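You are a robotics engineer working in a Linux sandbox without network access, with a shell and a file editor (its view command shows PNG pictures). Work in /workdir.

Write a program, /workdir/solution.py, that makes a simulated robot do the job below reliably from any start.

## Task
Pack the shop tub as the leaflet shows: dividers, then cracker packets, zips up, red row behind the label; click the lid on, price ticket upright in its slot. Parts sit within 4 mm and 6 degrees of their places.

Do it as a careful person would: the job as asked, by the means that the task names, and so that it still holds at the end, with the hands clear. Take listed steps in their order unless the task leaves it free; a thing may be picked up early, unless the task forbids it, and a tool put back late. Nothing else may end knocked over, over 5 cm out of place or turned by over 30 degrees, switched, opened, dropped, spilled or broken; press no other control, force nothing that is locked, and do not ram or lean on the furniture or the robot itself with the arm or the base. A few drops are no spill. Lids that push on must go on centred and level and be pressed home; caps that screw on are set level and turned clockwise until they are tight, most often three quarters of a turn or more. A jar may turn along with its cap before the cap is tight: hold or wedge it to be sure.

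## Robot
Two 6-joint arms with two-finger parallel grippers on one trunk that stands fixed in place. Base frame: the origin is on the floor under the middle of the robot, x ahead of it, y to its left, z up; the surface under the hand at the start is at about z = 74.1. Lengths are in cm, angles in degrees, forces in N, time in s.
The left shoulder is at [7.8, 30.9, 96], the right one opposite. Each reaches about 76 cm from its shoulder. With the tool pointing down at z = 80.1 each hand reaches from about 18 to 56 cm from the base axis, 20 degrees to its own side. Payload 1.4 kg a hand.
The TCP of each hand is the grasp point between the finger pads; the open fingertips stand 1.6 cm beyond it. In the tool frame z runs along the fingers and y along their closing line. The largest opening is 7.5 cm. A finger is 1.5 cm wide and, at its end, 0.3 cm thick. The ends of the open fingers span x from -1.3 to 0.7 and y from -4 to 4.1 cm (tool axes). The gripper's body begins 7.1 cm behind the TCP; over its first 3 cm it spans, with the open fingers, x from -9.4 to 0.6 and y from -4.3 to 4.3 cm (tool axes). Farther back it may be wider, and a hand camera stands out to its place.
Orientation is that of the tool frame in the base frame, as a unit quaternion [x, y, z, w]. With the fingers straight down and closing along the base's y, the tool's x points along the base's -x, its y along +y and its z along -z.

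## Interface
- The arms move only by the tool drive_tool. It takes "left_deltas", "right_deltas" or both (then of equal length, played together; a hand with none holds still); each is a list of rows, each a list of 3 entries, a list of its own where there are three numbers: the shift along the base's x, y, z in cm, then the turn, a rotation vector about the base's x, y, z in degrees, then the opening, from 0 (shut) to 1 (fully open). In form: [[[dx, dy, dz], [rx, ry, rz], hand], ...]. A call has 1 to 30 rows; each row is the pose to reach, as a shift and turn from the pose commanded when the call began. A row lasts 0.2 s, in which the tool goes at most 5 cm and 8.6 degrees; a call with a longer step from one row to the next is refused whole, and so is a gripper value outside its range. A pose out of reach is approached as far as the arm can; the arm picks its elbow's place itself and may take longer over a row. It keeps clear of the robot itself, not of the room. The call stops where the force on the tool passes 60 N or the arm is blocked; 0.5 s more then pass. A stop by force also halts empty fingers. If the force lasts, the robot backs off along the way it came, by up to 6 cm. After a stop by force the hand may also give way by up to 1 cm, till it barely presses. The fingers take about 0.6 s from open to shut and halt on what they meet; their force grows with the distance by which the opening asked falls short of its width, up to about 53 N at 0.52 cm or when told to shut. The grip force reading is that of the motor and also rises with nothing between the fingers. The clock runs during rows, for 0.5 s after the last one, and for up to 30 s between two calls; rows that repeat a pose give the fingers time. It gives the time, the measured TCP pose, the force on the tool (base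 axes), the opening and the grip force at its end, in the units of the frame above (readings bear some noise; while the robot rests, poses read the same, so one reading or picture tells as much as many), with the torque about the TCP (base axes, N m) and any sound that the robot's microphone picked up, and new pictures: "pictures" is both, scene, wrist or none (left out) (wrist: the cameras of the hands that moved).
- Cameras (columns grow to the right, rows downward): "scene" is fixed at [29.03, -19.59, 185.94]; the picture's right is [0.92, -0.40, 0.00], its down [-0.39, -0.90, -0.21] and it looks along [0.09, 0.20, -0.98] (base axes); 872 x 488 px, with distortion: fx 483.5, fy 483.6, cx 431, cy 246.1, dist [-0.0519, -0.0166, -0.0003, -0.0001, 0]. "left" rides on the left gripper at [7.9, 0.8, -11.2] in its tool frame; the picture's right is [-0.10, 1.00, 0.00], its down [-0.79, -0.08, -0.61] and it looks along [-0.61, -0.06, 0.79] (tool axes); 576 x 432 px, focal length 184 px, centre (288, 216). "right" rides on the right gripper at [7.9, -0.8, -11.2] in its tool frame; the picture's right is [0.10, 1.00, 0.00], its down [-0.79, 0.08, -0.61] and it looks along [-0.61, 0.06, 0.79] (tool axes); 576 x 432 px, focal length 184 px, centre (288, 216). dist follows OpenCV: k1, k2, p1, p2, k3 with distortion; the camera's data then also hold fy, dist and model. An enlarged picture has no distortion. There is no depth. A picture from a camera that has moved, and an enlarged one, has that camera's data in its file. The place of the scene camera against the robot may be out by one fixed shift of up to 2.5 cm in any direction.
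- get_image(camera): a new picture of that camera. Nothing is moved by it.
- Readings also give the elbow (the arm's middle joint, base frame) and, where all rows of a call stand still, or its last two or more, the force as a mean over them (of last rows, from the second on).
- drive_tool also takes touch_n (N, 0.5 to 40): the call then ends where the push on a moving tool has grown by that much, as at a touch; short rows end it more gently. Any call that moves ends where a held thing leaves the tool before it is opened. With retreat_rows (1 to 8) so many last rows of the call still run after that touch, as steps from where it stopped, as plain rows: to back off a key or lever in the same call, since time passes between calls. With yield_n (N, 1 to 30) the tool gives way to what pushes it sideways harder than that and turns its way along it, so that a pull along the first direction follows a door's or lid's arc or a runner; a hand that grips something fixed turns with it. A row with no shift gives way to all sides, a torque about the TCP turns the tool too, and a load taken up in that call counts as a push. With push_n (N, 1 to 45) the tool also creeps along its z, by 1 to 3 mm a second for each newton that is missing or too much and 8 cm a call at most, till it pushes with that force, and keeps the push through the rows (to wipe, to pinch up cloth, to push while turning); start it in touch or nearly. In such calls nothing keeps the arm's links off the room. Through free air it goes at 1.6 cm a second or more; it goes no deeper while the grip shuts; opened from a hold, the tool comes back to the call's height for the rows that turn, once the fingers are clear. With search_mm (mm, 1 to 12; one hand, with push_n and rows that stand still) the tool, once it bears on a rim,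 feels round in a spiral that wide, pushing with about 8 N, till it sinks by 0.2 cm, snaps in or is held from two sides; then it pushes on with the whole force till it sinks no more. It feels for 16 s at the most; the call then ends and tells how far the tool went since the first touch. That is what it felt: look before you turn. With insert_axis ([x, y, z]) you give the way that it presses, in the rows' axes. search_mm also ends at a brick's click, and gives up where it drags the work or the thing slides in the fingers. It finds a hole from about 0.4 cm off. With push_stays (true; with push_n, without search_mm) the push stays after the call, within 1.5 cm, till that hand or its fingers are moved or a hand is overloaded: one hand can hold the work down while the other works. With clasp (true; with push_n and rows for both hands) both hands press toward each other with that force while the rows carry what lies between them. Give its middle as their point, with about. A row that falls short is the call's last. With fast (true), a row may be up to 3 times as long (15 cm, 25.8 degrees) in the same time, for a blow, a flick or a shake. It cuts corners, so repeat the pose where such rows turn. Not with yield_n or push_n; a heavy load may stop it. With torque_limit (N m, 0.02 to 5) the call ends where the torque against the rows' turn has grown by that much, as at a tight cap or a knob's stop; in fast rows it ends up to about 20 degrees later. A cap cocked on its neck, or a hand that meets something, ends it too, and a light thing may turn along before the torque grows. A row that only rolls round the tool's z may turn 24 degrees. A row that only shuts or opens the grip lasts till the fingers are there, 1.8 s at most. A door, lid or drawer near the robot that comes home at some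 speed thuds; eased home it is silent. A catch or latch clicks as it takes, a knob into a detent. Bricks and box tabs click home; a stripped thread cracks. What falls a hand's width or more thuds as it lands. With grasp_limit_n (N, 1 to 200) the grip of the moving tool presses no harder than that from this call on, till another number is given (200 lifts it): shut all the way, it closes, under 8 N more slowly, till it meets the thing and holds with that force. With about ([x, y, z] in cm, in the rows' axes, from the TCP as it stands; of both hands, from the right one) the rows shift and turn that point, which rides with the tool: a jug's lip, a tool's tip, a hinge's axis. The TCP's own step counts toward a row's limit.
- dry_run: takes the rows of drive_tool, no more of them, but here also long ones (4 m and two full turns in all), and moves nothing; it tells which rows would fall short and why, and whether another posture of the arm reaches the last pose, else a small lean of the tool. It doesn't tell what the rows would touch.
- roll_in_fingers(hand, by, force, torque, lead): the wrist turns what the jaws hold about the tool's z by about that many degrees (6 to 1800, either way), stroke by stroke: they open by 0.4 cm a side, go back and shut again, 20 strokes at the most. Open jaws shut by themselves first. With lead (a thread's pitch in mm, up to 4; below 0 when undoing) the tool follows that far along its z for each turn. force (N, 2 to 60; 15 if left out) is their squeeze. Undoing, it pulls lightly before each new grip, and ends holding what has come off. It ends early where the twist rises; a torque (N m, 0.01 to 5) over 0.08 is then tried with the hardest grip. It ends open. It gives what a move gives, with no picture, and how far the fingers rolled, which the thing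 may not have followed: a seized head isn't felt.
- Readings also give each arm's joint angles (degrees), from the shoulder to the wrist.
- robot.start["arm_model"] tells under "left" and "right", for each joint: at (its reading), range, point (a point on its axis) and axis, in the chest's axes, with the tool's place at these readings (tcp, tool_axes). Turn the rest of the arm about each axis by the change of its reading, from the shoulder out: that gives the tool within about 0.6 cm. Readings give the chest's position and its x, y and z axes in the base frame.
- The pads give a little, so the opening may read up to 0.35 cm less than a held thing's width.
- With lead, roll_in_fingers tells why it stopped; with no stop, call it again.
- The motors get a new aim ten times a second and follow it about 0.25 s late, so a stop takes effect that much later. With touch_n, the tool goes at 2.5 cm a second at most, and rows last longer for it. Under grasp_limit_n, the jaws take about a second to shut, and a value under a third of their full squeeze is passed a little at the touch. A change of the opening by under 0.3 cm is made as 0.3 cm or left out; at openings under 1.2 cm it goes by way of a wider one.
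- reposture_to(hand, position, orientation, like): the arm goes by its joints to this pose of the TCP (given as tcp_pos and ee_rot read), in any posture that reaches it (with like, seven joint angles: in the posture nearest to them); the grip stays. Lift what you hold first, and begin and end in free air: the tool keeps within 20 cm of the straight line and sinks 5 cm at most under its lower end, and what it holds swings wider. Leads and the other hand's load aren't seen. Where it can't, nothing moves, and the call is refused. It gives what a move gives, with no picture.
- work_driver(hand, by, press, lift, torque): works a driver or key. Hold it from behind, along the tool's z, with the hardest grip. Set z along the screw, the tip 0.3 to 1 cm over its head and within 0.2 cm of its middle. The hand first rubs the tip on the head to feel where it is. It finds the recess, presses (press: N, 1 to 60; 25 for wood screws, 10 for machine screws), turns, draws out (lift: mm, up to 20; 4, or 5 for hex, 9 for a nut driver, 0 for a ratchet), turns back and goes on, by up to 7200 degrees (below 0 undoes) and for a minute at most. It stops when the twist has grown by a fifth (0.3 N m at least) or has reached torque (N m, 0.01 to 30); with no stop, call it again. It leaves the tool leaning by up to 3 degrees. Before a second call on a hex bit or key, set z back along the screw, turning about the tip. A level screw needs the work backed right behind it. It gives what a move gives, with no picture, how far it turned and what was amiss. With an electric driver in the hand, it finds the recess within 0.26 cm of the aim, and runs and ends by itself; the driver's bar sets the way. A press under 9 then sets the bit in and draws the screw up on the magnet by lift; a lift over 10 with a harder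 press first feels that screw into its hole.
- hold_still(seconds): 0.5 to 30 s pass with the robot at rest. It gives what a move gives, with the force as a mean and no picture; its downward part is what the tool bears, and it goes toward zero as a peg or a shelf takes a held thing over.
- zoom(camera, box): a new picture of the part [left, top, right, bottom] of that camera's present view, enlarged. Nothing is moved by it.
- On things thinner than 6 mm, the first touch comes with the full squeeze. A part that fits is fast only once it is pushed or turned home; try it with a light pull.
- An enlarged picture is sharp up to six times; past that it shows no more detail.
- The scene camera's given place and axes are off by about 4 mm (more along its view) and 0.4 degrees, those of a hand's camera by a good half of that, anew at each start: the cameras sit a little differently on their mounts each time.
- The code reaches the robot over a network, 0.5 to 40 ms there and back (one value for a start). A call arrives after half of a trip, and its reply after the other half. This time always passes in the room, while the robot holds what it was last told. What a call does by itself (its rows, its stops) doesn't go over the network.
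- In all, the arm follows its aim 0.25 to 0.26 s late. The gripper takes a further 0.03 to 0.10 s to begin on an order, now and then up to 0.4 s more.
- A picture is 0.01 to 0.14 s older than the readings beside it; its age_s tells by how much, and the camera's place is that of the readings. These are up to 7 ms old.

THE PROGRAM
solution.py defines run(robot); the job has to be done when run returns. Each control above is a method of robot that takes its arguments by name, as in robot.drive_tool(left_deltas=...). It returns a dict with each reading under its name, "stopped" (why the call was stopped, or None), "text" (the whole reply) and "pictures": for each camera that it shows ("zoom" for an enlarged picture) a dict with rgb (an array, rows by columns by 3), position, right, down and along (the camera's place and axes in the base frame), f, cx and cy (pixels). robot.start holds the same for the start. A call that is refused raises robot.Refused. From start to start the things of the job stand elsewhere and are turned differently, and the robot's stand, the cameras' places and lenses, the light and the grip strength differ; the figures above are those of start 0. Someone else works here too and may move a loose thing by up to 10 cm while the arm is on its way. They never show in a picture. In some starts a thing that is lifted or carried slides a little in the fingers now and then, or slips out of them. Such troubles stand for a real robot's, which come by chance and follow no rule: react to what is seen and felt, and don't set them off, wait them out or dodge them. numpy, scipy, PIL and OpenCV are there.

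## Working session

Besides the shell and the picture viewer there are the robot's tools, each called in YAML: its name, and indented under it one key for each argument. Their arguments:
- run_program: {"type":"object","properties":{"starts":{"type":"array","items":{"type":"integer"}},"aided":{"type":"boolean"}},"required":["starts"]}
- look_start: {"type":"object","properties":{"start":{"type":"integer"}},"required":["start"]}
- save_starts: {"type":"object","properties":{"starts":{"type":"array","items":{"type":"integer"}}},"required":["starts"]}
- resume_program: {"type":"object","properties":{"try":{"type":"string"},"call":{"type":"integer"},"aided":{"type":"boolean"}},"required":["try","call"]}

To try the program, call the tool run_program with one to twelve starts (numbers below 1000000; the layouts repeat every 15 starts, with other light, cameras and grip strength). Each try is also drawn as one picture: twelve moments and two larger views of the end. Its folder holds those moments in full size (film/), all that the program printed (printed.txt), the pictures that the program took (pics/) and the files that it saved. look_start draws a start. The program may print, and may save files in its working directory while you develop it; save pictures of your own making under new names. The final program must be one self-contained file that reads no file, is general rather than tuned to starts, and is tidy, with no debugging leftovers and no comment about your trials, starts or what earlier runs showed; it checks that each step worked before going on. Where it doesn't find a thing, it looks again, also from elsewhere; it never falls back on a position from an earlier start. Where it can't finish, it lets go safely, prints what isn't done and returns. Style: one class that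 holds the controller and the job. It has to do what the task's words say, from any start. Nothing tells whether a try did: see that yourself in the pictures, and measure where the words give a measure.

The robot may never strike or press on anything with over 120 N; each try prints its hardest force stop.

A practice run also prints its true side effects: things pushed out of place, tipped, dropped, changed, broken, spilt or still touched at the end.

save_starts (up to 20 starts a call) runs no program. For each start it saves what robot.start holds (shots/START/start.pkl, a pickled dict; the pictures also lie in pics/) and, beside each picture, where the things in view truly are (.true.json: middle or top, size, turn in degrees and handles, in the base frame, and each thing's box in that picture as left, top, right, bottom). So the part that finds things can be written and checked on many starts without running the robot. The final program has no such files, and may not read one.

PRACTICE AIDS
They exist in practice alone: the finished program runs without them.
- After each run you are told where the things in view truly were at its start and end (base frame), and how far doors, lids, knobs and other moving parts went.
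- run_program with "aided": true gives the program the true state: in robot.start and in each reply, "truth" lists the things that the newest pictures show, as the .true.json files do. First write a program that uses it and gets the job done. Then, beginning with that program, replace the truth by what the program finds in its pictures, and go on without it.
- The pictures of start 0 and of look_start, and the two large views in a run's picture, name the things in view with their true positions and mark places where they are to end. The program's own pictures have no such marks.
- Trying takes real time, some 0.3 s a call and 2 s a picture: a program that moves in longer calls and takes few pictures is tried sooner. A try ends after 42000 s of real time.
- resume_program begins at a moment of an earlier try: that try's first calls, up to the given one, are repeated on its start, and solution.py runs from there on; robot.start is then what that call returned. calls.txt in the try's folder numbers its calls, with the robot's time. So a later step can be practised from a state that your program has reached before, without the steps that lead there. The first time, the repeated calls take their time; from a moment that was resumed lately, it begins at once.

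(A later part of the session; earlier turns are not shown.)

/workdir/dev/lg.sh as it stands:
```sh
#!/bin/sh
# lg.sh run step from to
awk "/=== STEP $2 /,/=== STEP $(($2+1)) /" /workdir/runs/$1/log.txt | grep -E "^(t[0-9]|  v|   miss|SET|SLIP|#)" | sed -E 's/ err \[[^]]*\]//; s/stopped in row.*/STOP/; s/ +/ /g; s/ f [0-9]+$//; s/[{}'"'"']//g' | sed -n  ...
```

run_program:
  starts: [138,139,141,142,143,144,145,150,151,153,156,160]
  aided: true

```text
start 138: the program ran to its end; ended at 1284 s after 729 calls; force stops 0; side effects: none; picture: runs/068_start138/film.png
truly, at the start (base frame, cm): shop tub middle [57.9, 5.0, 78.4], turned -95.0 degrees; red cracker packet middle [50.2, -17.9, 78.4], turned -96.0 degrees; red cracker packet middle [60.8, -12.0, 78.4], turned -96.0 degrees; red cracker packet middle [44.5, -24.4, 78.4], turned -96.0 degrees; orange cracker packet middle [46.0, -10.4, 78.4], turned -96.0 degrees; orange cracker packet middle [59.3, -26.0, 78.4], turned -96.0 degrees; orange cracker packet middle [55.1, -18.5, 78.4], turned -96.0 degrees; green cracker packet middle [55.9, -11.5, 78.4], turned -96.0 degrees; green cracker packet middle [45.3, -17.4, 78.4], turned -96.0 degrees; green cracker packet middle [54.4, -25.5, 78.4], turned -96.0 degrees; white cracker packet middle [60.1, -19.0, 78.4], turned -96.0 degrees; white cracker packet middle [51.0, -10.9, 78.4], turned -96.0 degrees; white cracker packet middle [49.5, -24.9, 78.4], turned -96.0 degrees; short divider middle [45.9, 32.4, 76.8], turned -118.0 degrees; short divider middle [48.2, 31.2, 76.8], turned -118.0 degrees; long divider middle [50.4, 30.0, 76.8], turned -118.0 degrees
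truly, at the end (base frame, cm): shop tub middle [32.9, -0.8, 78.4], turned -90.0 degrees; red cracker packet middle [28.5, -0.9, 78.2], turned -90.0 degrees; red cracker packet middle [28.5, 5.4, 78.2], turned -90.0 degrees; red cracker packet middle [28.4, -7.2, 78.2], turned -90.0 degrees; orange cracker packet middle [31.5, -7.1, 78.2], turned -90.0 degrees; orange cracker packet middle [31.5, 5.4, 78.2], turned -90.0 degrees; green cracker packet middle [34.3, -7.0, 78.2], turned -90.0 degrees; green cracker packet middle [34.5, 5.3, 78.2], turned 90.0 degrees; white cracker packet middle [37.5, 5.4, 78.2], turned -91.0 degrees; white cracker packet middle [37.1, -7.1, 78.2], turned -91.0 degrees; short divider middle [32.9, -4.0, 76.6], turned 179.0 degrees; short divider middle [33.0, 2.4, 76.6], turned 179.0 degrees; long divider middle [35.9, -0.8, 76.6], turned -90.0 degrees; long divider middle [32.9, -0.8, 76.6], turned -91.0 degrees; long divider middle [30.0, -0.7, 76.6], turned -91.0 degrees; price ticket middle [32.9, -0.8, 86.9], turned 90.0 degrees
15:193s
AUDIT pac12 0.32 y1 t0; div5 0.17 y1 t1; tic1 0.17 y0 t0;
real 2803 s

start 139: the program ran to its end; ended at 1092 s after 640 calls; force stops 0; side effects: none; picture: runs/068_start139/film.png
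truly, at the start (base frame, cm): shop tub middle [53.6, -2.4, 78.6], turned -71.0 degrees; red cracker packet middle [53.7, -30.5, 78.6], turned -60.0 degrees; red cracker packet middle [58.5, -19.9, 78.6], turned -60.0 degrees; red cracker packet middle [53.0, -38.7, 78.6], turned -60.0 degrees; orange cracker packet middle [46.3, -27.1, 78.6], turned -60.0 degrees; orange cracker packet middle [65.3, -31.5, 78.6], turned -60.0 degrees; orange cracker packet middle [57.8, -28.1, 78.6], turned -60.0 degrees; green cracker packet middle [54.5, -22.3, 78.6], turned -60.0 degrees; green cracker packet middle [49.7, -32.9, 78.6], turned -60.0 degrees; green cracker packet middle [61.2, -33.9, 78.6], turned -60.0 degrees; white cracker packet middle [61.9, -25.7, 78.6], turned -60.0 degrees; white cracker packet middle [50.4, -24.7, 78.6], turned -60.0 degrees; white cracker packet middle [57.1, -36.3, 78.6], turned -60.0 degrees; short divider middle [42.9, 23.7, 77.1], turned -74.0 degrees; short divider middle [45.3, 24.4, 77.1], turned -74.0 degrees; long divider middle [47.7, 25.1, 77.1], turned -74.0 degrees
truly, at the end (base frame, cm): shop tub middle [38.3, -1.5, 78.6], turned -89.0 degrees; red cracker packet middle [34.0, -1.6, 78.4], turned 91.0 degrees; red cracker packet middle [33.9, 4.5, 78.4], turned 92.0 degrees; red cracker packet middle [34.2, -7.6, 78.4], turned 92.0 degrees; orange cracker packet middle [37.0, -7.5, 78.4], turned -89.0 degrees; orange cracker packet middle [36.8, 4.5, 78.4], turned 91.0 degrees; green cracker packet middle [39.8, -7.4, 78.4], turned 92.0 degrees; green cracker packet middle [39.6, 4.8, 78.4], turned 91.0 degrees; white cracker packet middle [42.3, 4.6, 78.4], turned 92.0 degrees; white cracker packet middle [42.7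, -7.4, 78.4], turned -89.0 degrees; short divider middle [38.3, -4.5, 76.9], turned 1.0 degrees; short divider middle [38.2, 1.5, 76.9], turned 1.0 degrees; long divider middle [41.1, -1.4, 76.9], turned -89.0 degrees; long divider middle [38.3, -1.5, 76.9], turned -88.0 degrees; long divider middle [35.4, -1.6, 76.9], turned -89.0 degrees; price ticket middle [38.3, -1.4, 86.8], turned -89.0 degrees
15:194s
AUDIT pac12 0.25 y1 t0; div5 0.14 y1 t2; tic1 0.12 y0 t0;
real 2238 s

start 141: the program ran to its end; ended at 1287 s after 732 calls; force stops 0; side effects: none; picture: runs/068_start141/film.png
truly, at the start (base frame, cm): shop tub middle [58.0, -6.0, 79.6], turned -117.0 degrees; red cracker packet middle [50.3, -31.1, 79.6], turned -129.0 degrees; red cracker packet middle [62.1, -31.9, 79.6], turned -129.0 degrees; red cracker packet middle [42.2, -33.4, 79.6], turned -129.0 degrees; orange cracker packet middle [50.9, -22.7, 79.6], turned -129.0 degrees; orange cracker packet middle [53.4, -42.5, 79.6], turned -129.0 degrees; orange cracker packet middle [54.0, -34.2, 79.6], turned -129.0 degrees; green cracker packet middle [58.4, -28.9, 79.6], turned -129.0 degrees; green cracker packet middle [46.5, -28.1, 79.6], turned -129.0 degrees; green cracker packet middle [49.7, -39.5, 79.6], turned -129.0 degrees; white cracker packet middle [57.8, -37.2, 79.6], turned -129.0 degrees; white cracker packet middle [54.6, -25.8, 79.6], turned -129.0 degrees; white cracker packet middle [45.9, -36.4, 79.6], turned -129.0 degrees; short divider middle [48.2, 20.0, 78.0], turned -78.0 degrees; short divider middle [50.7, 20.5, 78.0], turned -78.0 degrees; long divider middle [53.1, 21.0, 78.0], turned -78.0 degrees
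truly, at the end (base frame, cm): shop tub middle [36.4, -2.3, 79.6], turned -95.0 degrees; red cracker packet middle [32.1, -1.8, 79.4], turned -95.0 degrees; red cracker packet middle [31.7, -8.0, 79.4], turned -95.0 degrees; orange cracker packet middle [34.4, -8.3, 79.4], turned -95.0 degrees; orange cracker packet middle [35.6, 3.9, 79.4], turned -95.0 degrees; green cracker packet middle [32.7, 4.2, 79.4], turned -95.0 degrees; green cracker packet middle [37.4, -8.5, 79.4], turned -95.0 degrees; green cracker packet middle [38.4, 3.6, 79.4], turned -96.0 degrees; white cracker packet middle [41.4, 3.6, 79.4], turned -95.0 degrees; white cracker packet middle [40.2, -8.7, 79.4], turned -95.0 degrees; short divider middle [36.2, -5.3, 77.8], turned -5.0 degrees; short divider middle [36.7, 0.8, 77.8], turned -5.0 degrees; long divider middle [39.4, -2.5, 77.8], turned -95.0 degrees; long divider middle [36.5, -2.3, 77.8], turned -95.0 degrees; long divider middle [33.6, -2.0, 77.8], turned -95.0 degrees; price ticket middle [36.4, -2.2, 87.9], turned -95.0 degrees
9:175s
AUDIT pac12 5.87 y1 t0; div5 0.12 y0 t0; tic1 0.19 y0 t0;
real 2757 s

start 142: the program ran to its end; ended at 1118 s after 707 calls; force stops 0; side effects: none; picture: runs/068_start142/film.png
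truly, at the start (base frame, cm): shop tub middle [51.4, 5.0, 78.2], turned -84.0 degrees; red cracker packet middle [43.1, -22.9, 78.2], turned -105.0 degrees; red cracker packet middle [54.0, -18.8, 78.2], turned -105.0 degrees; red cracker packet middle [36.8, -28.1, 78.2], turned -105.0 degrees; orange cracker packet middle [40.3, -15.1, 78.2], turned -105.0 degrees; orange cracker packet middle [50.6, -31.8, 78.2], turned -105.0 degrees; orange cracker packet middle [47.7, -24.1, 78.2], turned -105.0 degrees; green cracker packet middle [49.5, -17.6, 78.2], turned -105.0 degrees; green cracker packet middle [38.6, -21.6, 78.2], turned -105.0 degrees; green cracker packet middle [46.0, -30.6, 78.2], turned -105.0 degrees; white cracker packet middle [52.3, -25.3, 78.2], turned -105.0 degrees; white cracker packet middle [44.9, -16.4, 78.2], turned -105.0 degrees; white cracker packet middle [41.4, -29.4, 78.2], turned -105.0 degrees; short divider middle [40.0, 38.5, 76.7], turned -85.0 degrees; short divider middle [42.5, 38.7, 76.7], turned -85.0 degrees; long divider middle [44.9, 39.0, 76.7], turned -85.0 degrees
truly, at the end (base frame, cm): shop tub middle [37.3, 0.5, 78.2], turned -88.0 degrees; red cracker packet middle [33.1, 0.4, 78.1], turned -88.0 degrees; red cracker packet middle [33.0, 6.4, 78.1], turned -88.0 degrees; red cracker packet middle [33.1, -5.8, 78.1], turned -88.0 degrees; orange cracker packet middle [35.9, -5.5, 78.1], turned -88.0 degrees; orange cracker packet middle [35.7, 6.3, 78.1], turned -88.0 degrees; green cracker packet middle [39.0, -5.5, 78.1], turned -88.0 degrees; green cracker packet middle [38.4, 6.4, 78.1], turned -88.0 degrees; white cracker packet middle [41.6, 6.6, 78.1], turned -88.0 degrees; white cracker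 packet middle [41.9, -5.4, 78.1], turned -88.0 degrees; short divider middle [37.4, -2.6, 76.5], turned 2.0 degrees; short divider middle [37.2, 3.5, 76.5], turned 2.0 degrees; long divider middle [40.1, 0.6, 76.5], turned -88.0 degrees; long divider middle [37.4, 0.5, 76.5], turned -88.0 degrees; long divider middle [34.5, 0.4, 76.5], turned -88.0 degrees; price ticket middle [37.3, 0.6, 86.4], turned -88.0 degrees
16:339s
AUDIT pac12 0.31 y1 t0; div5 0.18 y0 t1; tic1 0.13 y0 t0;
real 2656 s

start 143: the program ran to its end; ended at 1130 s after 707 calls; force stops 0; side effects: shop bag orange broken; picture: runs/068_start143/film.png
truly, at the start (base frame, cm): shop tub middle [53.6, -8.3, 78.6], turned -115.0 degrees; red cracker packet middle [47.3, -33.0, 78.6], turned -92.0 degrees; red cracker packet middle [57.4, -26.5, 78.6], turned -92.0 degrees; red cracker packet middle [42.2, -39.7, 78.6], turned -92.0 degrees; orange cracker packet middle [42.8, -25.9, 78.6], turned -92.0 degrees; orange cracker packet middle [56.8, -40.3, 78.6], turned -92.0 degrees; orange cracker packet middle [52.2, -33.2, 78.6], turned -92.0 degrees; green cracker packet middle [52.5, -26.3, 78.6], turned -92.0 degrees; green cracker packet middle [42.5, -32.8, 78.6], turned -92.0 degrees; green cracker packet middle [51.9, -40.1, 78.6], turned -92.0 degrees; white cracker packet middle [57.1, -33.4, 78.6], turned -92.0 degrees; white cracker packet middle [47.6, -26.1, 78.6], turned -92.0 degrees; white cracker packet middle [47.0, -39.9, 78.6], turned -92.0 degrees; short divider middle [55.2, 31.1, 77.0], turned -123.0 degrees; short divider middle [57.3, 29.7, 77.0], turned -123.0 degrees; long divider middle [59.4, 28.3, 77.0], turned -123.0 degrees
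truly, at the end (base frame, cm): shop tub middle [37.3, -0.7, 78.6], turned -90.0 degrees; red cracker packet middle [32.8, 5.4, 78.4], turned -90.0 degrees; red cracker packet middle [32.8, -0.8, 78.4], turned -90.0 degrees; orange cracker packet middle [32.8, -7.0, 78.4], turned -90.0 degrees; orange cracker packet middle [35.9, 5.5, 78.4], turned 90.0 degrees; orange cracker packet middle [35.7, -6.8, 78.4], turned 90.0 degrees; green cracker packet middle [38.7, -6.8, 78.4], turned -90.0 degrees; green cracker packet middle [38.7, 5.5, 78.4], turned -90.0 degrees; white cracker packet middle [41.8, 5.5, 78.4], turned -90.0 degrees; white cracker packet middle [41.8, -7.0, 78.4], turned -90.0 degrees; short divider middle [37.3, -3.8, 76.8], turned 180.0 degrees; short divider middle [37.3, 2.5, 76.8], turned 180.0 degrees; long divider middle [40.2, -0.7, 76.8], turned 90.0 degrees; long divider middle [37.3, -0.6, 76.8], turned 90.0 degrees; long divider middle [34.4, -0.6, 76.8], turned 90.0 degrees; price ticket middle [37.3, -0.6, 87.0], turned 91.0 degrees
10:215s
AUDIT pac12 3.00 y0 t0; div5 0.16 y0 t2; tic1 0.17 y1 t0;
real 2406 s

start 144: the program ran to its end; ended at 1490 s after 823 calls; force stops 0; side effects: shop bag green broken; picture: runs/068_start144/film.png
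truly, at the start (base frame, cm): shop tub middle [57.0, -10.2, 78.5], turned -76.0 degrees; red cracker packet middle [47.0, -38.2, 78.5], turned -68.0 degrees; red cracker packet middle [53.6, -27.9, 78.5], turned -68.0 degrees; red cracker packet middle [45.0, -46.6, 78.5], turned -68.0 degrees; orange cracker packet middle [39.7, -33.5, 78.5], turned -68.0 degrees; orange cracker packet middle [58.9, -41.1, 78.5], turned -68.0 degrees; orange cracker packet middle [51.6, -36.4, 78.5], turned -68.0 degrees; green cracker packet middle [49.0, -29.8, 78.5], turned -68.0 degrees; green cracker packet middle [42.4, -40.1, 78.5], turned -68.0 degrees; green cracker packet middle [54.3, -42.9, 78.5], turned -68.0 degrees; white cracker packet middle [56.2, -34.5, 78.5], turned -68.0 degrees; white cracker packet middle [44.4, -31.7, 78.5], turned -68.0 degrees; white cracker packet middle [49.6, -44.8, 78.5], turned -68.0 degrees; short divider middle [50.4, 17.7, 76.8], turned -126.0 degrees; short divider middle [52.5, 16.1, 76.8], turned -126.0 degrees; long divider middle [54.6, 14.6, 76.8], turned -126.0 degrees
truly, at the end (base frame, cm): shop tub middle [36.4, -1.3, 78.5], turned -88.0 degrees; red cracker packet middle [31.9, -1.5, 78.3], turned -89.0 degrees; red cracker packet middle [31.8, 4.9, 78.3], turned -88.0 degrees; red cracker packet middle [32.0, -7.7, 78.3], turned 92.0 degrees; orange cracker packet middle [35.2, -7.6, 78.3], turned 92.0 degrees; orange cracker packet middle [34.6, 4.9, 78.3], turned 92.0 degrees; green cracker packet middle [38.1, -7.7, 78.3], turned 91.0 degrees; green cracker packet middle [37.8, 5.1, 78.3], turned 91.0 degrees; white cracker packet middle [40.8, 5.1, 78.3], turned 92.0 degrees; white cracker packet middle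 [41.1, -7.5, 78.3], turned 92.0 degrees; short divider middle [36.5, -4.5, 76.6], turned 2.0 degrees; short divider middle [36.3, 1.9, 76.6], turned 2.0 degrees; long divider middle [39.4, -1.2, 76.6], turned -88.0 degrees; long divider middle [36.4, -1.3, 76.6], turned 92.0 degrees; long divider middle [33.4, -1.4, 76.6], turned 91.0 degrees; price ticket middle [36.4, -1.2, 87.1], turned -88.0 degrees
8:227s
AUDIT pac12 0.79 y1 t4; div5 0.08 y1 t2; tic1 0.16 y0 t0;
real 3022 s

start 145: the program ran to its end; ended at 1257 s after 730 calls; force stops 0; side effects: none; picture: runs/068_start145/film.png
truly, at the start (base frame, cm): shop tub middle [55.3, -2.6, 79.5], turned -88.0 degrees; red cracker packet middle [49.8, -26.5, 79.5], turned -92.0 degrees; red cracker packet middle [59.4, -20.2, 79.5], turned -92.0 degrees; red cracker packet middle [44.9, -33.0, 79.5], turned -92.0 degrees; orange cracker packet middle [45.4, -19.7, 79.5], turned -92.0 degrees; orange cracker packet middle [58.9, -33.5, 79.5], turned -92.0 degrees; orange cracker packet middle [54.5, -26.7, 79.5], turned -92.0 degrees; green cracker packet middle [54.7, -20.1, 79.5], turned -92.0 degrees; green cracker packet middle [45.2, -26.4, 79.5], turned -92.0 degrees; green cracker packet middle [54.3, -33.3, 79.5], turned -92.0 degrees; white cracker packet middle [59.2, -26.8, 79.5], turned -92.0 degrees; white cracker packet middle [50.1, -19.9, 79.5], turned -92.0 degrees; white cracker packet middle [49.6, -33.1, 79.5], turned -92.0 degrees; short divider middle [45.1, 32.4, 77.9], turned -76.0 degrees; short divider middle [47.5, 33.0, 77.9], turned -76.0 degrees; long divider middle [49.8, 33.5, 77.9], turned -76.0 degrees
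truly, at the end (base frame, cm): shop tub middle [36.4, 0.2, 79.5], turned -90.0 degrees; red cracker packet middle [32.2, 0.0, 79.3], turned -90.0 degrees; red cracker packet middle [32.3, 6.1, 79.3], turned -90.0 degrees; red cracker packet middle [32.2, -5.7, 79.3], turned -90.0 degrees; orange cracker packet middle [35.1, -5.9, 79.3], turned -90.0 degrees; orange cracker packet middle [35.1, 5.9, 79.3], turned -90.0 degrees; orange cracker packet middle [35.0, 0.2, 79.3], turned -91.0 degrees; green cracker packet middle [37.9, 0.2, 79.3], turned -90.0 degrees; green cracker packet middle [38.0, -5.8, 79.3], turned -90.0 degrees; green cracker packet middle [37.9, 5.9, 79.3], turned -90.0 degrees; white cracker packet middle [40.7, 6.0, 79.3], turned -90.0 degrees; white cracker packet middle [40.8, -5.8, 79.3], turned -90.0 degrees; white cracker packet middle [40.8, 0.1, 79.3], turned -90.0 degrees; short divider middle [36.4, -2.8, 77.8], turned 0.0 degrees; short divider middle [36.4, 3.2, 77.8], turned 0.0 degrees; long divider middle [39.3, 0.2, 77.8], turned -90.0 degrees
16:167s 20:418s FAIL
AUDIT pac12 0.32 y1 t0; div3 0.13 y0 t0;
real 2643 s

start 150: the program ran to its end; ended at 1255 s after 708 calls; force stops 0; side effects: shop bag red broken; picture: runs/068_start150/film.png
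truly, at the start (base frame, cm): shop tub middle [52.2, 3.5, 78.8], turned -78.0 degrees; red cracker packet middle [49.8, -26.6, 78.8], turned -62.0 degrees; red cracker packet middle [55.0, -16.4, 78.8], turned -62.0 degrees; red cracker packet middle [48.8, -34.6, 78.8], turned -62.0 degrees; orange cracker packet middle [42.7, -22.9, 78.8], turned -62.0 degrees; orange cracker packet middle [61.1, -28.1, 78.8], turned -62.0 degrees; orange cracker packet middle [53.9, -24.4, 78.8], turned -62.0 degrees; green cracker packet middle [50.9, -18.6, 78.8], turned -62.0 degrees; green cracker packet middle [45.7, -28.7, 78.8], turned -62.0 degrees; green cracker packet middle [57.0, -30.3, 78.8], turned -62.0 degrees; white cracker packet middle [58.0, -22.3, 78.8], turned -62.0 degrees; white cracker packet middle [46.8, -20.8, 78.8], turned -62.0 degrees; white cracker packet middle [52.9, -32.4, 78.8], turned -62.0 degrees; short divider middle [42.7, 33.9, 77.2], turned -127.0 degrees; short divider middle [44.6, 32.5, 77.2], turned -127.0 degrees; long divider middle [46.5, 31.0, 77.2], turned -127.0 degrees
truly, at the end (base frame, cm): shop tub middle [39.0, -0.9, 78.8], turned -89.0 degrees; red cracker packet middle [34.6, -1.1, 78.6], turned -89.0 degrees; red cracker packet middle [34.9, 4.8, 78.6], turned -89.0 degrees; red cracker packet middle [34.8, -7.0, 78.6], turned 91.0 degrees; orange cracker packet middle [37.7, -6.9, 78.6], turned -89.0 degrees; orange cracker packet middle [37.5, 4.9, 78.6], turned 90.0 degrees; green cracker packet middle [40.4, -6.7, 78.6], turned -89.0 degrees; green cracker packet middle [40.4, 4.9, 78.6], turned 90.0 degrees; white cracker packet middle [43.2, 5.0, 78.6], turned 91.0 degrees; white cracker packet middle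 [43.2, -6.9, 78.6], turned -89.0 degrees; short divider middle [39.1, -3.9, 77.0], turned -179.0 degrees; short divider middle [39.0, 2.0, 77.0], turned -179.0 degrees; long divider middle [41.9, -0.9, 77.0], turned 91.0 degrees; long divider middle [39.1, -0.9, 77.0], turned 91.0 degrees; long divider middle [36.2, -0.9, 77.0], turned 91.0 degrees; price ticket middle [39.0, -0.9, 86.8], turned 91.0 degrees
8:232s
AUDIT pac12 0.27 y1 t0; div5 0.12 y0 t2; tic1 0.12 y0 t0; lid1 0.16 y0 t0;
real 2685 s

start 151: the program ran to its end; ended at 1061 s after 674 calls; force stops 0; side effects: none; picture: runs/068_start151/film.png
truly, at the start (base frame, cm): shop tub middle [57.2, 0.9, 78.8], turned -120.0 degrees; red cracker packet middle [51.0, -24.9, 78.8], turned -131.0 degrees; red cracker packet middle [62.4, -26.0, 78.8], turned -131.0 degrees; red cracker packet middle [43.1, -26.9, 78.8], turned -131.0 degrees; orange cracker packet middle [51.8, -16.8, 78.8], turned -131.0 degrees; orange cracker packet middle [53.7, -36.0, 78.8], turned -131.0 degrees; orange cracker packet middle [54.5, -28.0, 78.8], turned -131.0 degrees; green cracker packet middle [58.9, -22.9, 78.8], turned -131.0 degrees; green cracker packet middle [47.5, -21.9, 78.8], turned -131.0 degrees; green cracker packet middle [50.2, -33.0, 78.8], turned -131.0 degrees; white cracker packet middle [58.1, -31.0, 78.8], turned -131.0 degrees; white cracker packet middle [55.3, -19.9, 78.8], turned -131.0 degrees; white cracker packet middle [46.7, -29.9, 78.8], turned -131.0 degrees; short divider middle [49.8, 27.1, 77.3], turned -83.0 degrees; short divider middle [52.3, 27.4, 77.3], turned -83.0 degrees; long divider middle [54.7, 27.7, 77.3], turned -83.0 degrees
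truly, at the end (base frame, cm): shop tub middle [38.8, -2.0, 78.8], turned -91.0 degrees; red cracker packet middle [34.6, -1.9, 78.6], turned -91.0 degrees; red cracker packet middle [34.7, 3.9, 78.6], turned -91.0 degrees; red cracker packet middle [34.4, -7.9, 78.6], turned -91.0 degrees; orange cracker packet middle [37.4, -8.0, 78.6], turned -91.0 degrees; orange cracker packet middle [37.5, 3.9, 78.6], turned -91.0 degrees; green cracker packet middle [40.1, -8.0, 78.6], turned -91.0 degrees; green cracker packet middle [40.2, 3.9, 78.6], turned -91.0 degrees; white cracker packet middle [43.1, 3.8, 78.6], turned -91.0 degrees; white cracker packet middle [43.0, -8.1, 78.6], turned -91.0 degrees; short divider middle [38.8, -5.0, 77.1], turned -1.0 degrees; short divider middle [38.9, 1.0, 77.1], turned -1.0 degrees; long divider middle [41.6, -2.1, 77.1], turned -91.0 degrees; long divider middle [38.9, -2.0, 77.1], turned -91.0 degrees; long divider middle [36.1, -1.9, 77.1], turned -91.0 degrees; price ticket middle [38.7, -2.0, 86.9], turned -91.0 degrees
17:228s
AUDIT pac12 0.16 y0 t0; div5 0.16 y0 t0; tic1 0.13 y0 t0; lid1 0.20 y0 t0;
real 2313 s

start 153: the program ran to its end; ended at 1098 s after 720 calls; force stops 0; side effects: none; picture: runs/068_start153/film.png
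truly, at the start (base frame, cm): shop tub middle [57.9, 5.0, 78.4], turned -95.0 degrees; red cracker packet middle [50.2, -17.9, 78.4], turned -96.0 degrees; red cracker packet middle [60.8, -12.0, 78.4], turned -96.0 degrees; red cracker packet middle [44.5, -24.4, 78.4], turned -96.0 degrees; orange cracker packet middle [46.0, -10.4, 78.4], turned -96.0 degrees; orange cracker packet middle [59.3, -26.0, 78.4], turned -96.0 degrees; orange cracker packet middle [55.1, -18.5, 78.4], turned -96.0 degrees; green cracker packet middle [55.9, -11.5, 78.4], turned -96.0 degrees; green cracker packet middle [45.3, -17.4, 78.4], turned -96.0 degrees; green cracker packet middle [54.4, -25.5, 78.4], turned -96.0 degrees; white cracker packet middle [60.1, -19.0, 78.4], turned -96.0 degrees; white cracker packet middle [51.0, -10.9, 78.4], turned -96.0 degrees; white cracker packet middle [49.5, -24.9, 78.4], turned -96.0 degrees; short divider middle [45.9, 32.4, 76.8], turned -118.0 degrees; short divider middle [48.2, 31.2, 76.8], turned -118.0 degrees; long divider middle [50.4, 30.0, 76.8], turned -118.0 degrees
truly, at the end (base frame, cm): shop tub middle [34.2, 1.1, 78.4], turned -90.0 degrees; red cracker packet middle [29.8, 0.9, 78.2], turned -90.0 degrees; red cracker packet middle [29.8, 7.3, 78.2], turned -90.0 degrees; red cracker packet middle [29.7, -5.3, 78.2], turned -90.0 degrees; orange cracker packet middle [32.7, -5.4, 78.2], turned -91.0 degrees; orange cracker packet middle [32.8, 7.5, 78.2], turned -91.0 degrees; green cracker packet middle [35.7, -5.4, 78.2], turned -91.0 degrees; green cracker packet middle [35.9, 7.2, 78.2], turned -91.0 degrees; white cracker packet middle [38.7, 7.2, 78.2], turned -90.0 degrees; white cracker packet middle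 [38.6, -5.3, 78.2], turned -91.0 degrees; short divider middle [34.3, -2.1, 76.6], turned 180.0 degrees; short divider middle [34.3, 4.2, 76.6], turned 180.0 degrees; long divider middle [37.3, 1.1, 76.6], turned -91.0 degrees; long divider middle [34.3, 1.1, 76.6], turned -90.0 degrees; long divider middle [31.3, 1.1, 76.6], turned -90.0 degrees; price ticket middle [34.2, 1.2, 86.9], turned 90.0 degrees
16:228s
AUDIT pac12 0.31 y1 t0; div5 0.17 y1 t0; tic1 0.19 y0 t0;
real 2422 s

start 156: the program ran to its end; ended at 1007 s after 657 calls; force stops 0; side effects: none; picture: runs/068_start156/film.png
truly, at the start (base frame, cm): shop tub middle [58.0, -6.0, 79.6], turned -117.0 degrees; red cracker packet middle [50.3, -31.1, 79.6], turned -129.0 degrees; red cracker packet middle [62.1, -31.9, 79.6], turned -129.0 degrees; red cracker packet middle [42.2, -33.4, 79.6], turned -129.0 degrees; orange cracker packet middle [50.9, -22.7, 79.6], turned -129.0 degrees; orange cracker packet middle [53.4, -42.5, 79.6], turned -129.0 degrees; orange cracker packet middle [54.0, -34.2, 79.6], turned -129.0 degrees; green cracker packet middle [58.4, -28.9, 79.6], turned -129.0 degrees; green cracker packet middle [46.5, -28.1, 79.6], turned -129.0 degrees; green cracker packet middle [49.7, -39.5, 79.6], turned -129.0 degrees; white cracker packet middle [57.8, -37.2, 79.6], turned -129.0 degrees; white cracker packet middle [54.6, -25.8, 79.6], turned -129.0 degrees; white cracker packet middle [45.9, -36.4, 79.6], turned -129.0 degrees; short divider middle [48.2, 20.0, 78.0], turned -78.0 degrees; short divider middle [50.7, 20.5, 78.0], turned -78.0 degrees; long divider middle [53.1, 21.0, 78.0], turned -78.0 degrees
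truly, at the end (base frame, cm): shop tub middle [37.4, -1.4, 79.6], turned -90.0 degrees; red cracker packet middle [33.1, -1.4, 79.4], turned -90.0 degrees; red cracker packet middle [33.2, 4.9, 79.4], turned -90.0 degrees; red cracker packet middle [33.1, -7.5, 79.4], turned -91.0 degrees; orange cracker packet middle [35.9, -7.5, 79.4], turned -90.0 degrees; orange cracker packet middle [36.1, 4.6, 79.4], turned -91.0 degrees; green cracker packet middle [38.9, -7.3, 79.4], turned -90.0 degrees; green cracker packet middle [38.9, 4.7, 79.4], turned -90.0 degrees; white cracker packet middle [41.9, 4.7, 79.4], turned -91.0 degrees; white cracker packet middle [41.8, -7.6, 79.4], turned -90.0 degrees; short divider middle [37.5, -4.4, 77.8], turned -1.0 degrees; short divider middle [37.5, 1.7, 77.8], turned -1.0 degrees; long divider middle [40.4, -1.4, 77.8], turned -90.0 degrees; long divider middle [37.5, -1.4, 77.8], turned -91.0 degrees; long divider middle [34.7, -1.4, 77.8], turned -90.0 degrees; price ticket middle [37.4, -1.4, 87.9], turned -90.0 degrees
10:180s
AUDIT pac12 0.29 y1 t0; div5 0.22 y1 t0; tic1 0.16 y0 t0;
real 2157 s

start 160: the program ran to its end; ended at 1626 s after 965 calls; force stops 0; side effects: shop bag red broken; picture: runs/068_start160/film.png
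truly, at the start (base frame, cm): shop tub middle [55.3, -2.6, 79.5], turned -88.0 degrees; red cracker packet middle [49.8, -26.5, 79.5], turned -92.0 degrees; red cracker packet middle [59.4, -20.2, 79.5], turned -92.0 degrees; red cracker packet middle [44.9, -33.0, 79.5], turned -92.0 degrees; orange cracker packet middle [45.4, -19.7, 79.5], turned -92.0 degrees; orange cracker packet middle [58.9, -33.5, 79.5], turned -92.0 degrees; orange cracker packet middle [54.5, -26.7, 79.5], turned -92.0 degrees; green cracker packet middle [54.7, -20.1, 79.5], turned -92.0 degrees; green cracker packet middle [45.2, -26.4, 79.5], turned -92.0 degrees; green cracker packet middle [54.3, -33.3, 79.5], turned -92.0 degrees; white cracker packet middle [59.2, -26.8, 79.5], turned -92.0 degrees; white cracker packet middle [50.1, -19.9, 79.5], turned -92.0 degrees; white cracker packet middle [49.6, -33.1, 79.5], turned -92.0 degrees; short divider middle [45.1, 32.4, 77.9], turned -76.0 degrees; short divider middle [47.5, 33.0, 77.9], turned -76.0 degrees; long divider middle [49.8, 33.5, 77.9], turned -76.0 degrees
truly, at the end (base frame, cm): shop tub middle [39.3, -1.9, 79.5], turned -90.0 degrees; red cracker packet middle [35.0, -2.0, 79.3], turned -90.0 degrees; red cracker packet middle [35.0, 4.3, 79.3], turned 90.0 degrees; red cracker packet middle [35.1, -8.0, 79.3], turned -91.0 degrees; orange cracker packet middle [37.9, -7.7, 79.3], turned -90.0 degrees; orange cracker packet middle [38.1, 4.1, 79.3], turned -90.0 degrees; green cracker packet middle [40.7, -7.9, 79.3], turned -90.0 degrees; green cracker packet middle [41.0, 3.8, 79.3], turned -90.0 degrees; white cracker packet middle [43.4, 4.0, 79.3], turned -91.0 degrees; white cracker packet middle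 [43.6, -8.0, 79.3], turned -90.0 degrees; short divider middle [39.3, -4.9, 77.8], turned 0.0 degrees; short divider middle [39.4, 1.1, 77.8], turned 0.0 degrees; long divider middle [42.2, -2.0, 77.8], turned -91.0 degrees; long divider middle [39.4, -2.0, 77.8], turned -91.0 degrees; long divider middle [36.5, -1.9, 77.8], turned -91.0 degrees; price ticket middle [39.3, -1.9, 87.5], turned -90.0 degrees
13:184s
AUDIT pac12 0.42 y1 t0; div5 0.18 y1 t0; tic1 0.19 y0 t0;
real 3333 s
```

```bash
cd /workdir; for r in runs/068_*; do echo "== $r"; grep -E "^(SLIP|SETBACK|Slipped|solution.Slipped|.*Slipped:)" $r/log.txt | sed -E 's/ +/ /g' | cut -c1-110; done
```

```text
== runs/068_start138
SLIP at step 15 green packet t 623.4 [ 49.99 -26.92 81.41 -108.29]
<run_path>.Slipped: x
SLIP at step 16 white packet t 816.4 [ 38.03 -6.78 85.12 -90.71]
<run_path>.Slipped: a thing slipped out of the right hand
SLIP at step 17 white packet t 973.3 [ 38.34 -0.49 76.99 -90.06]
<run_path>.Slipped: a thing slipped out of the right hand
== runs/068_start139
SLIP at step 15 green packet t 639.8 [38.72 5.03 85.03 90.86]
<run_path>.Slipped: x
== runs/068_start141
SLIP at step 7 red packet t 339.4 [ 32.68 -7.37 75.13 -90.26]
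<run_path>.Slipped: a thing slipped out of the right hand
SLIP at step 9 red packet t 517.8 [ 63.51 -32.38 81.64 -129.48]
<run_path>.Slipped: x
SLIP at step 14 green packet t 826.9 [ 58.83 -29.28 74.53 -130.92]
<run_path>.Slipped: the green packet has not come with the hand
== runs/068_start142
SLIP at step 16 white packet t 611.6 [ 42.9 -9.76 87.76 -95.28]
<run_path>.Slipped: x
SLIP at step 16 white packet t 766.9 [ 44.44 -16.86 79.62 -104.16]
<run_path>.Slipped: a thing slipped out of the right hand
== runs/068_start143
SLIP at step 10 orange packet t 460.2 [ 35.61 -7.3 87.62 -90.44]
<run_path>.Slipped: x
== runs/068_start144
SLIP at step 8 red packet t 408.8 [ 38.53 -10.15 87.81 46.21]
<run_path>.Slipped: x
SLIP at step 14 green packet t 861.2 [ 48.89 -29.47 74.55 -68.8 ]
<run_path>.Slipped: the green packet has not come with the hand
== runs/068_start145
SETBACK step 15 Setback("a place is out of the right arm's reach")
SLIP at step 16 white packet t 626.9 [ 38.49 -6.02 86.86 -89.87]
<run_path>.Slipped: x
SETBACK step 20 Setback('the lid could not be drawn within reach')
SETBACK step 20 Setback('the lid could not be drawn within reach')
SETBACK step 20 Setback('the lid could not be drawn within reach')
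== runs/068_start150
SLIP at step 8 red packet t 350.2 [ 32.78 -1.39 86.5 -88.92]
<run_path>.Slipped: x
SLIP at step 18 white packet t 911.3 [ 58.67 -23.48 81.44 -62.76]
<run_path>.Slipped: a thing slipped out of the right hand
== runs/068_start151
SLIP at step 17 white packet t 640.6 [ 47.27 -18.96 85.16 -114.63]
<run_path>.Slipped: x
== runs/068_start153
SLIP at step 16 white packet t 643.8 [ 39.57 -4.98 85.36 -90.66]
<run_path>.Slipped: x
== runs/068_start156
SLIP at step 10 orange packet t 419.2 [ 50.56 -22.6 80.09 -129.21]
<run_path>.Slipped: x
== runs/068_start160
SLIP at step 9 red packet t 396.3 [ 54.89 -12.24 86.56 -90.99]
<run_path>.Slipped: a thing slipped out of the right hand
SLIP at step 13 green packet t 1056.0 [ 38.81 -7.74 86.91 -90.77]
<run_path>.Slipped: x
SETBACK step 21 Setback("a place is out of the left arm's reach")
SETBACK step 21 Setback("a place is out of the left arm's reach")
```

```bash
cd /workdir && sh dev/lg.sh 068_start150 8 | grep -vE "track (tray|rack|tub)|JOLT (tray|rack|tub)" | cut -c1-130 | awk '/made out/{f=1} f' | head -60
```

```text
# made out red packet v 100 [33.7 -0.3 81.3] yaw -36 tilt 64 M 1.76 flip 1.76 next 0.00 60s
t420.1 r [27.94 -2.05 95.79] w 7.49 F [0.5 0.7 0.8] 
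t420.8 r [27.93 -2.05 95.79] w 7.49 F [-0.5 1.3 -0.1] 
t423.0 r [25.8 -4.98 95.71] w 7.49 F [-0.4 1.1 0.2] 
t427.4 r [ 29.18 -0.67 102.62] w 7.49 F [-1.2 1.5 -0.1] 
t428.1 r [ 29.16 -0.64 102.62] w 7.49 F [0. 0. 0.1] 
t430.8 r [ 27.04 -3.3 102.58] w 7.49 F [1.3 0.9 0.7] 
t434.3 r [31.5 -2.02 96.89] w 7.49 F [0.1 0.6 1. ] 
t435.1 r [31.5 -2.02 96.89] w 7.49 F [0.5 0.3 0.1] 
t437.8 r [29.05 -4.64 96.84] w 7.49 F [0.9 0.5 0.8] 
t443.5 r [35.26 -3.96 96.54] w 7.49 F [-0.4 0.8 -0.9] 
t444.2 r [35.29 -3.98 96.52] w 7.49 F [0.6 0.6 0. ] 
t447.1 r [32.58 -6.25 96.39] w 7.49 F [ 1. 0.9 -0.3] 
# made out red packet v 108 [33.6 -0.3 81.3] yaw 143 tilt 63 M 1.83 flip 1.83 next 0.00 113s
# truth yaw -38.0 tilt 64 
 miss [ 2.61 0.47 5.08 76.42 -33.26 -130.27] own [0. 0. 0. 0. 0. 0.]
 miss [-2.61 -0.47 5.08 25.58 58.78 26.76] own [0. 0. 0. 0. 0. 0.]
# safest risk 0.0 (right, cost 1.17 op 2.8, array([-2.4, 0. , 4.2]), z, array([-0.52, 0.65, -0.56])) 31s
t493.1 r [37.03 -3.95 92.27] w 2.72 F [-2. -0.1 -0.1] 
 v109 r JOLT red packet ok sc 0.76 n 33 sur 0.3 d [ 0.07 0.11 -0.03 0.76 0.25 0.91]
t498.0 r [37.04 -3.83 85.23] w 2.72 F [ 0. -0.8 -0.1] touch_n: 10 
 v110 r track red packet ok sc 0.66 n 23 sur 0.0 d [-0.03 0.01 -0.02 0.14 0.06 -0.02]
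t500.6 r [35.86 -2.75 84.19] w 2.72 F [ 2.3 0.6 -0.5] touch_n: 10 
 v111 r JOLT red packet ok sc 0.62 n 29 sur 0.4 d [-0.11 0.13 -0.01 -0.3 -0.64 -1.09]
t502.5 r [35.01 -1.49 82.99] w 2.72 F [ 0.8 -0.1 -0.2] touch_n: 8 
t504.1 r [34.94 -1.38 83.12] w 1.79 F [-1. 0.3 -0.6] grasp_limit_n: 12 
t506.2 r [34.95 -1.5 93.86] w 1.79 F [ 0.9 0.5 -1.4] 
t513.8 r [43.48 -1.53 98.83] w 1.79 F [ 2.3 1.2 -1.1] 
t516.7 l [ 41.35 10.4 104.82] w 2.4 F [-1.4 0.1 -0.6] 
 v112 r JOLT red packet ok sc 0.75 n 44 sur 0.1 d [-0.06 0.03 0.08 0.01 -0.46 0.58]
 v113 l track red packet ok sc 0.69 n 41 sur 0.6 d [ 0.24 0.21 -0.06 0.12 -0.96 0.19]
t519.9 l [ 41.54 8.02 103.47] w 2.4 F [0.3 0.1 0.1] 
 v114 r track red packet ok sc 0.69 n 33 sur 0.0 d [ 0.03 0. 0.02 -0.02 -0.13 -0.06]
 v115 l track red packet ok sc 0.67 n 36 sur 0.1 d [ 0.01 0.05 -0.04 -0. -0.11 0.09]
t523.1 l [ 42.17 5.99 101.78] w 2.4 F [0.7 0. 0.8] 
 v116 r track red packet ok sc 0.71 n 34 sur 0.0 d [ 0.03 0. 0.01 -0.01 -0.04 -0.04]
 v117 l JOLT red packet ok sc 0.72 n 40 sur 0.2 d [-0.27 0.04 -0.21 0.11 1.83 0.18]
t526.4 l [ 42.65 3.91 100.31] w 2.4 F [-0.7 0.7 0. ] 
t528.5 l [ 42.68 3.85 100.29] w 0.0 F [-1.3 0.6 -1. ] grasp_limit_n: 12 
t529.6 r [43.49 -1.52 98.86] w 3.17 F [-0.1 -0.7 0. ] 
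t531.8 r [ 42.83 -7.21 102.56] w 3.17 F [ 0.9 -0.4 0.7] 
t535.4 r [ 14.95 -12.1 104.11] w 1.38 F [-0.5 0.9 0.2] 
t540.3 l [32.68 -1.44 94.58] w 0.0 F [ 1. -1.1 0.4] 
 v118 r track red packet ok sc 0.68 n 40 sur 0.5 d [ 0.2 -0.22 0.15 -0.93 -1.17 0.06]
t542.8 l [32.59 -1.52 93.94] w 0.0 F [ 1.1 -1.8 0.1] touch_n: 8 
 v119 r track red packet ok sc 0.70 n 42 sur 0.0 d [-0.01 0.01 -0.01 0.1 0.02 -0.09]
 v120 l track red packet FAIL sc 0.14 n 5 sur 0.0 d [-0. -0. -0. -0. -0. -0.01]
 miss [-0.38 0.17 0.07 0.03 -0.11 0.2 ] own [ 0.24 -0.16 0.24 -0.93 -1.29 -0. ]
t546.2 l [32.76 -1.19 93.62] w 0.0 F [-0.2 -1.5 0.7] touch_n: 8 
 v121 r track red packet ok sc 0.70 n 41 sur 0.0 d [-0.02 -0. -0.01 0.03 0.04 -0.04]
 v122 l track red packet FAIL sc 0.23 n 8 sur 0.0 d [-0.01 0. 0. 0.01 0.02 -0.02]
 miss [-0.04 0.01 -0.09 0.2 -0.15 0.37] own [ 0.27 -0.15 0.27 -0.84 -1.32 -0. ]
t551.1 l [32.64 -1.12 89.66] w 0.0 F [-0.6 -0.2 0. ] touch_n: 8 
 miss [ 0.14 -0.02 0.11 -0.25 0.38 -0.16] own [ 0.34 -0.15 0.3 -0.87 -1.43 -0.04]
t553.5 l [32.62 -1.39 89.48] w 0.0 F [0.1 0.7 0.1] touch_n: 8 
 miss [ 0.11 -0.06 -0.06 0.02 0.09 -0.04] own [ 0.36 -0.14 0.3 -0.79 -1.38 -0.04]
t557.6 l [32.61 -1.62 84.47] w 0.0 F [ 0.4 -0.5 -0.4] touch_n: 8 
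 miss [-0.07 -0.01 0.1 0.19 -0.08 -0.13] own [ 0.37 -0.13 0.3 -0.76 -1.36 -0.04]
t560.4 l [32.65 -1.46 83.58] w 0.0 F [ 0.1 -1.5 6.3] touch_n: 8 
 miss [ 0.1 0.03 0.05 0.15 -0.2 0.02] own [ 0.37 -0.13 0.3 -0.76 -1.36 -0.04]
```

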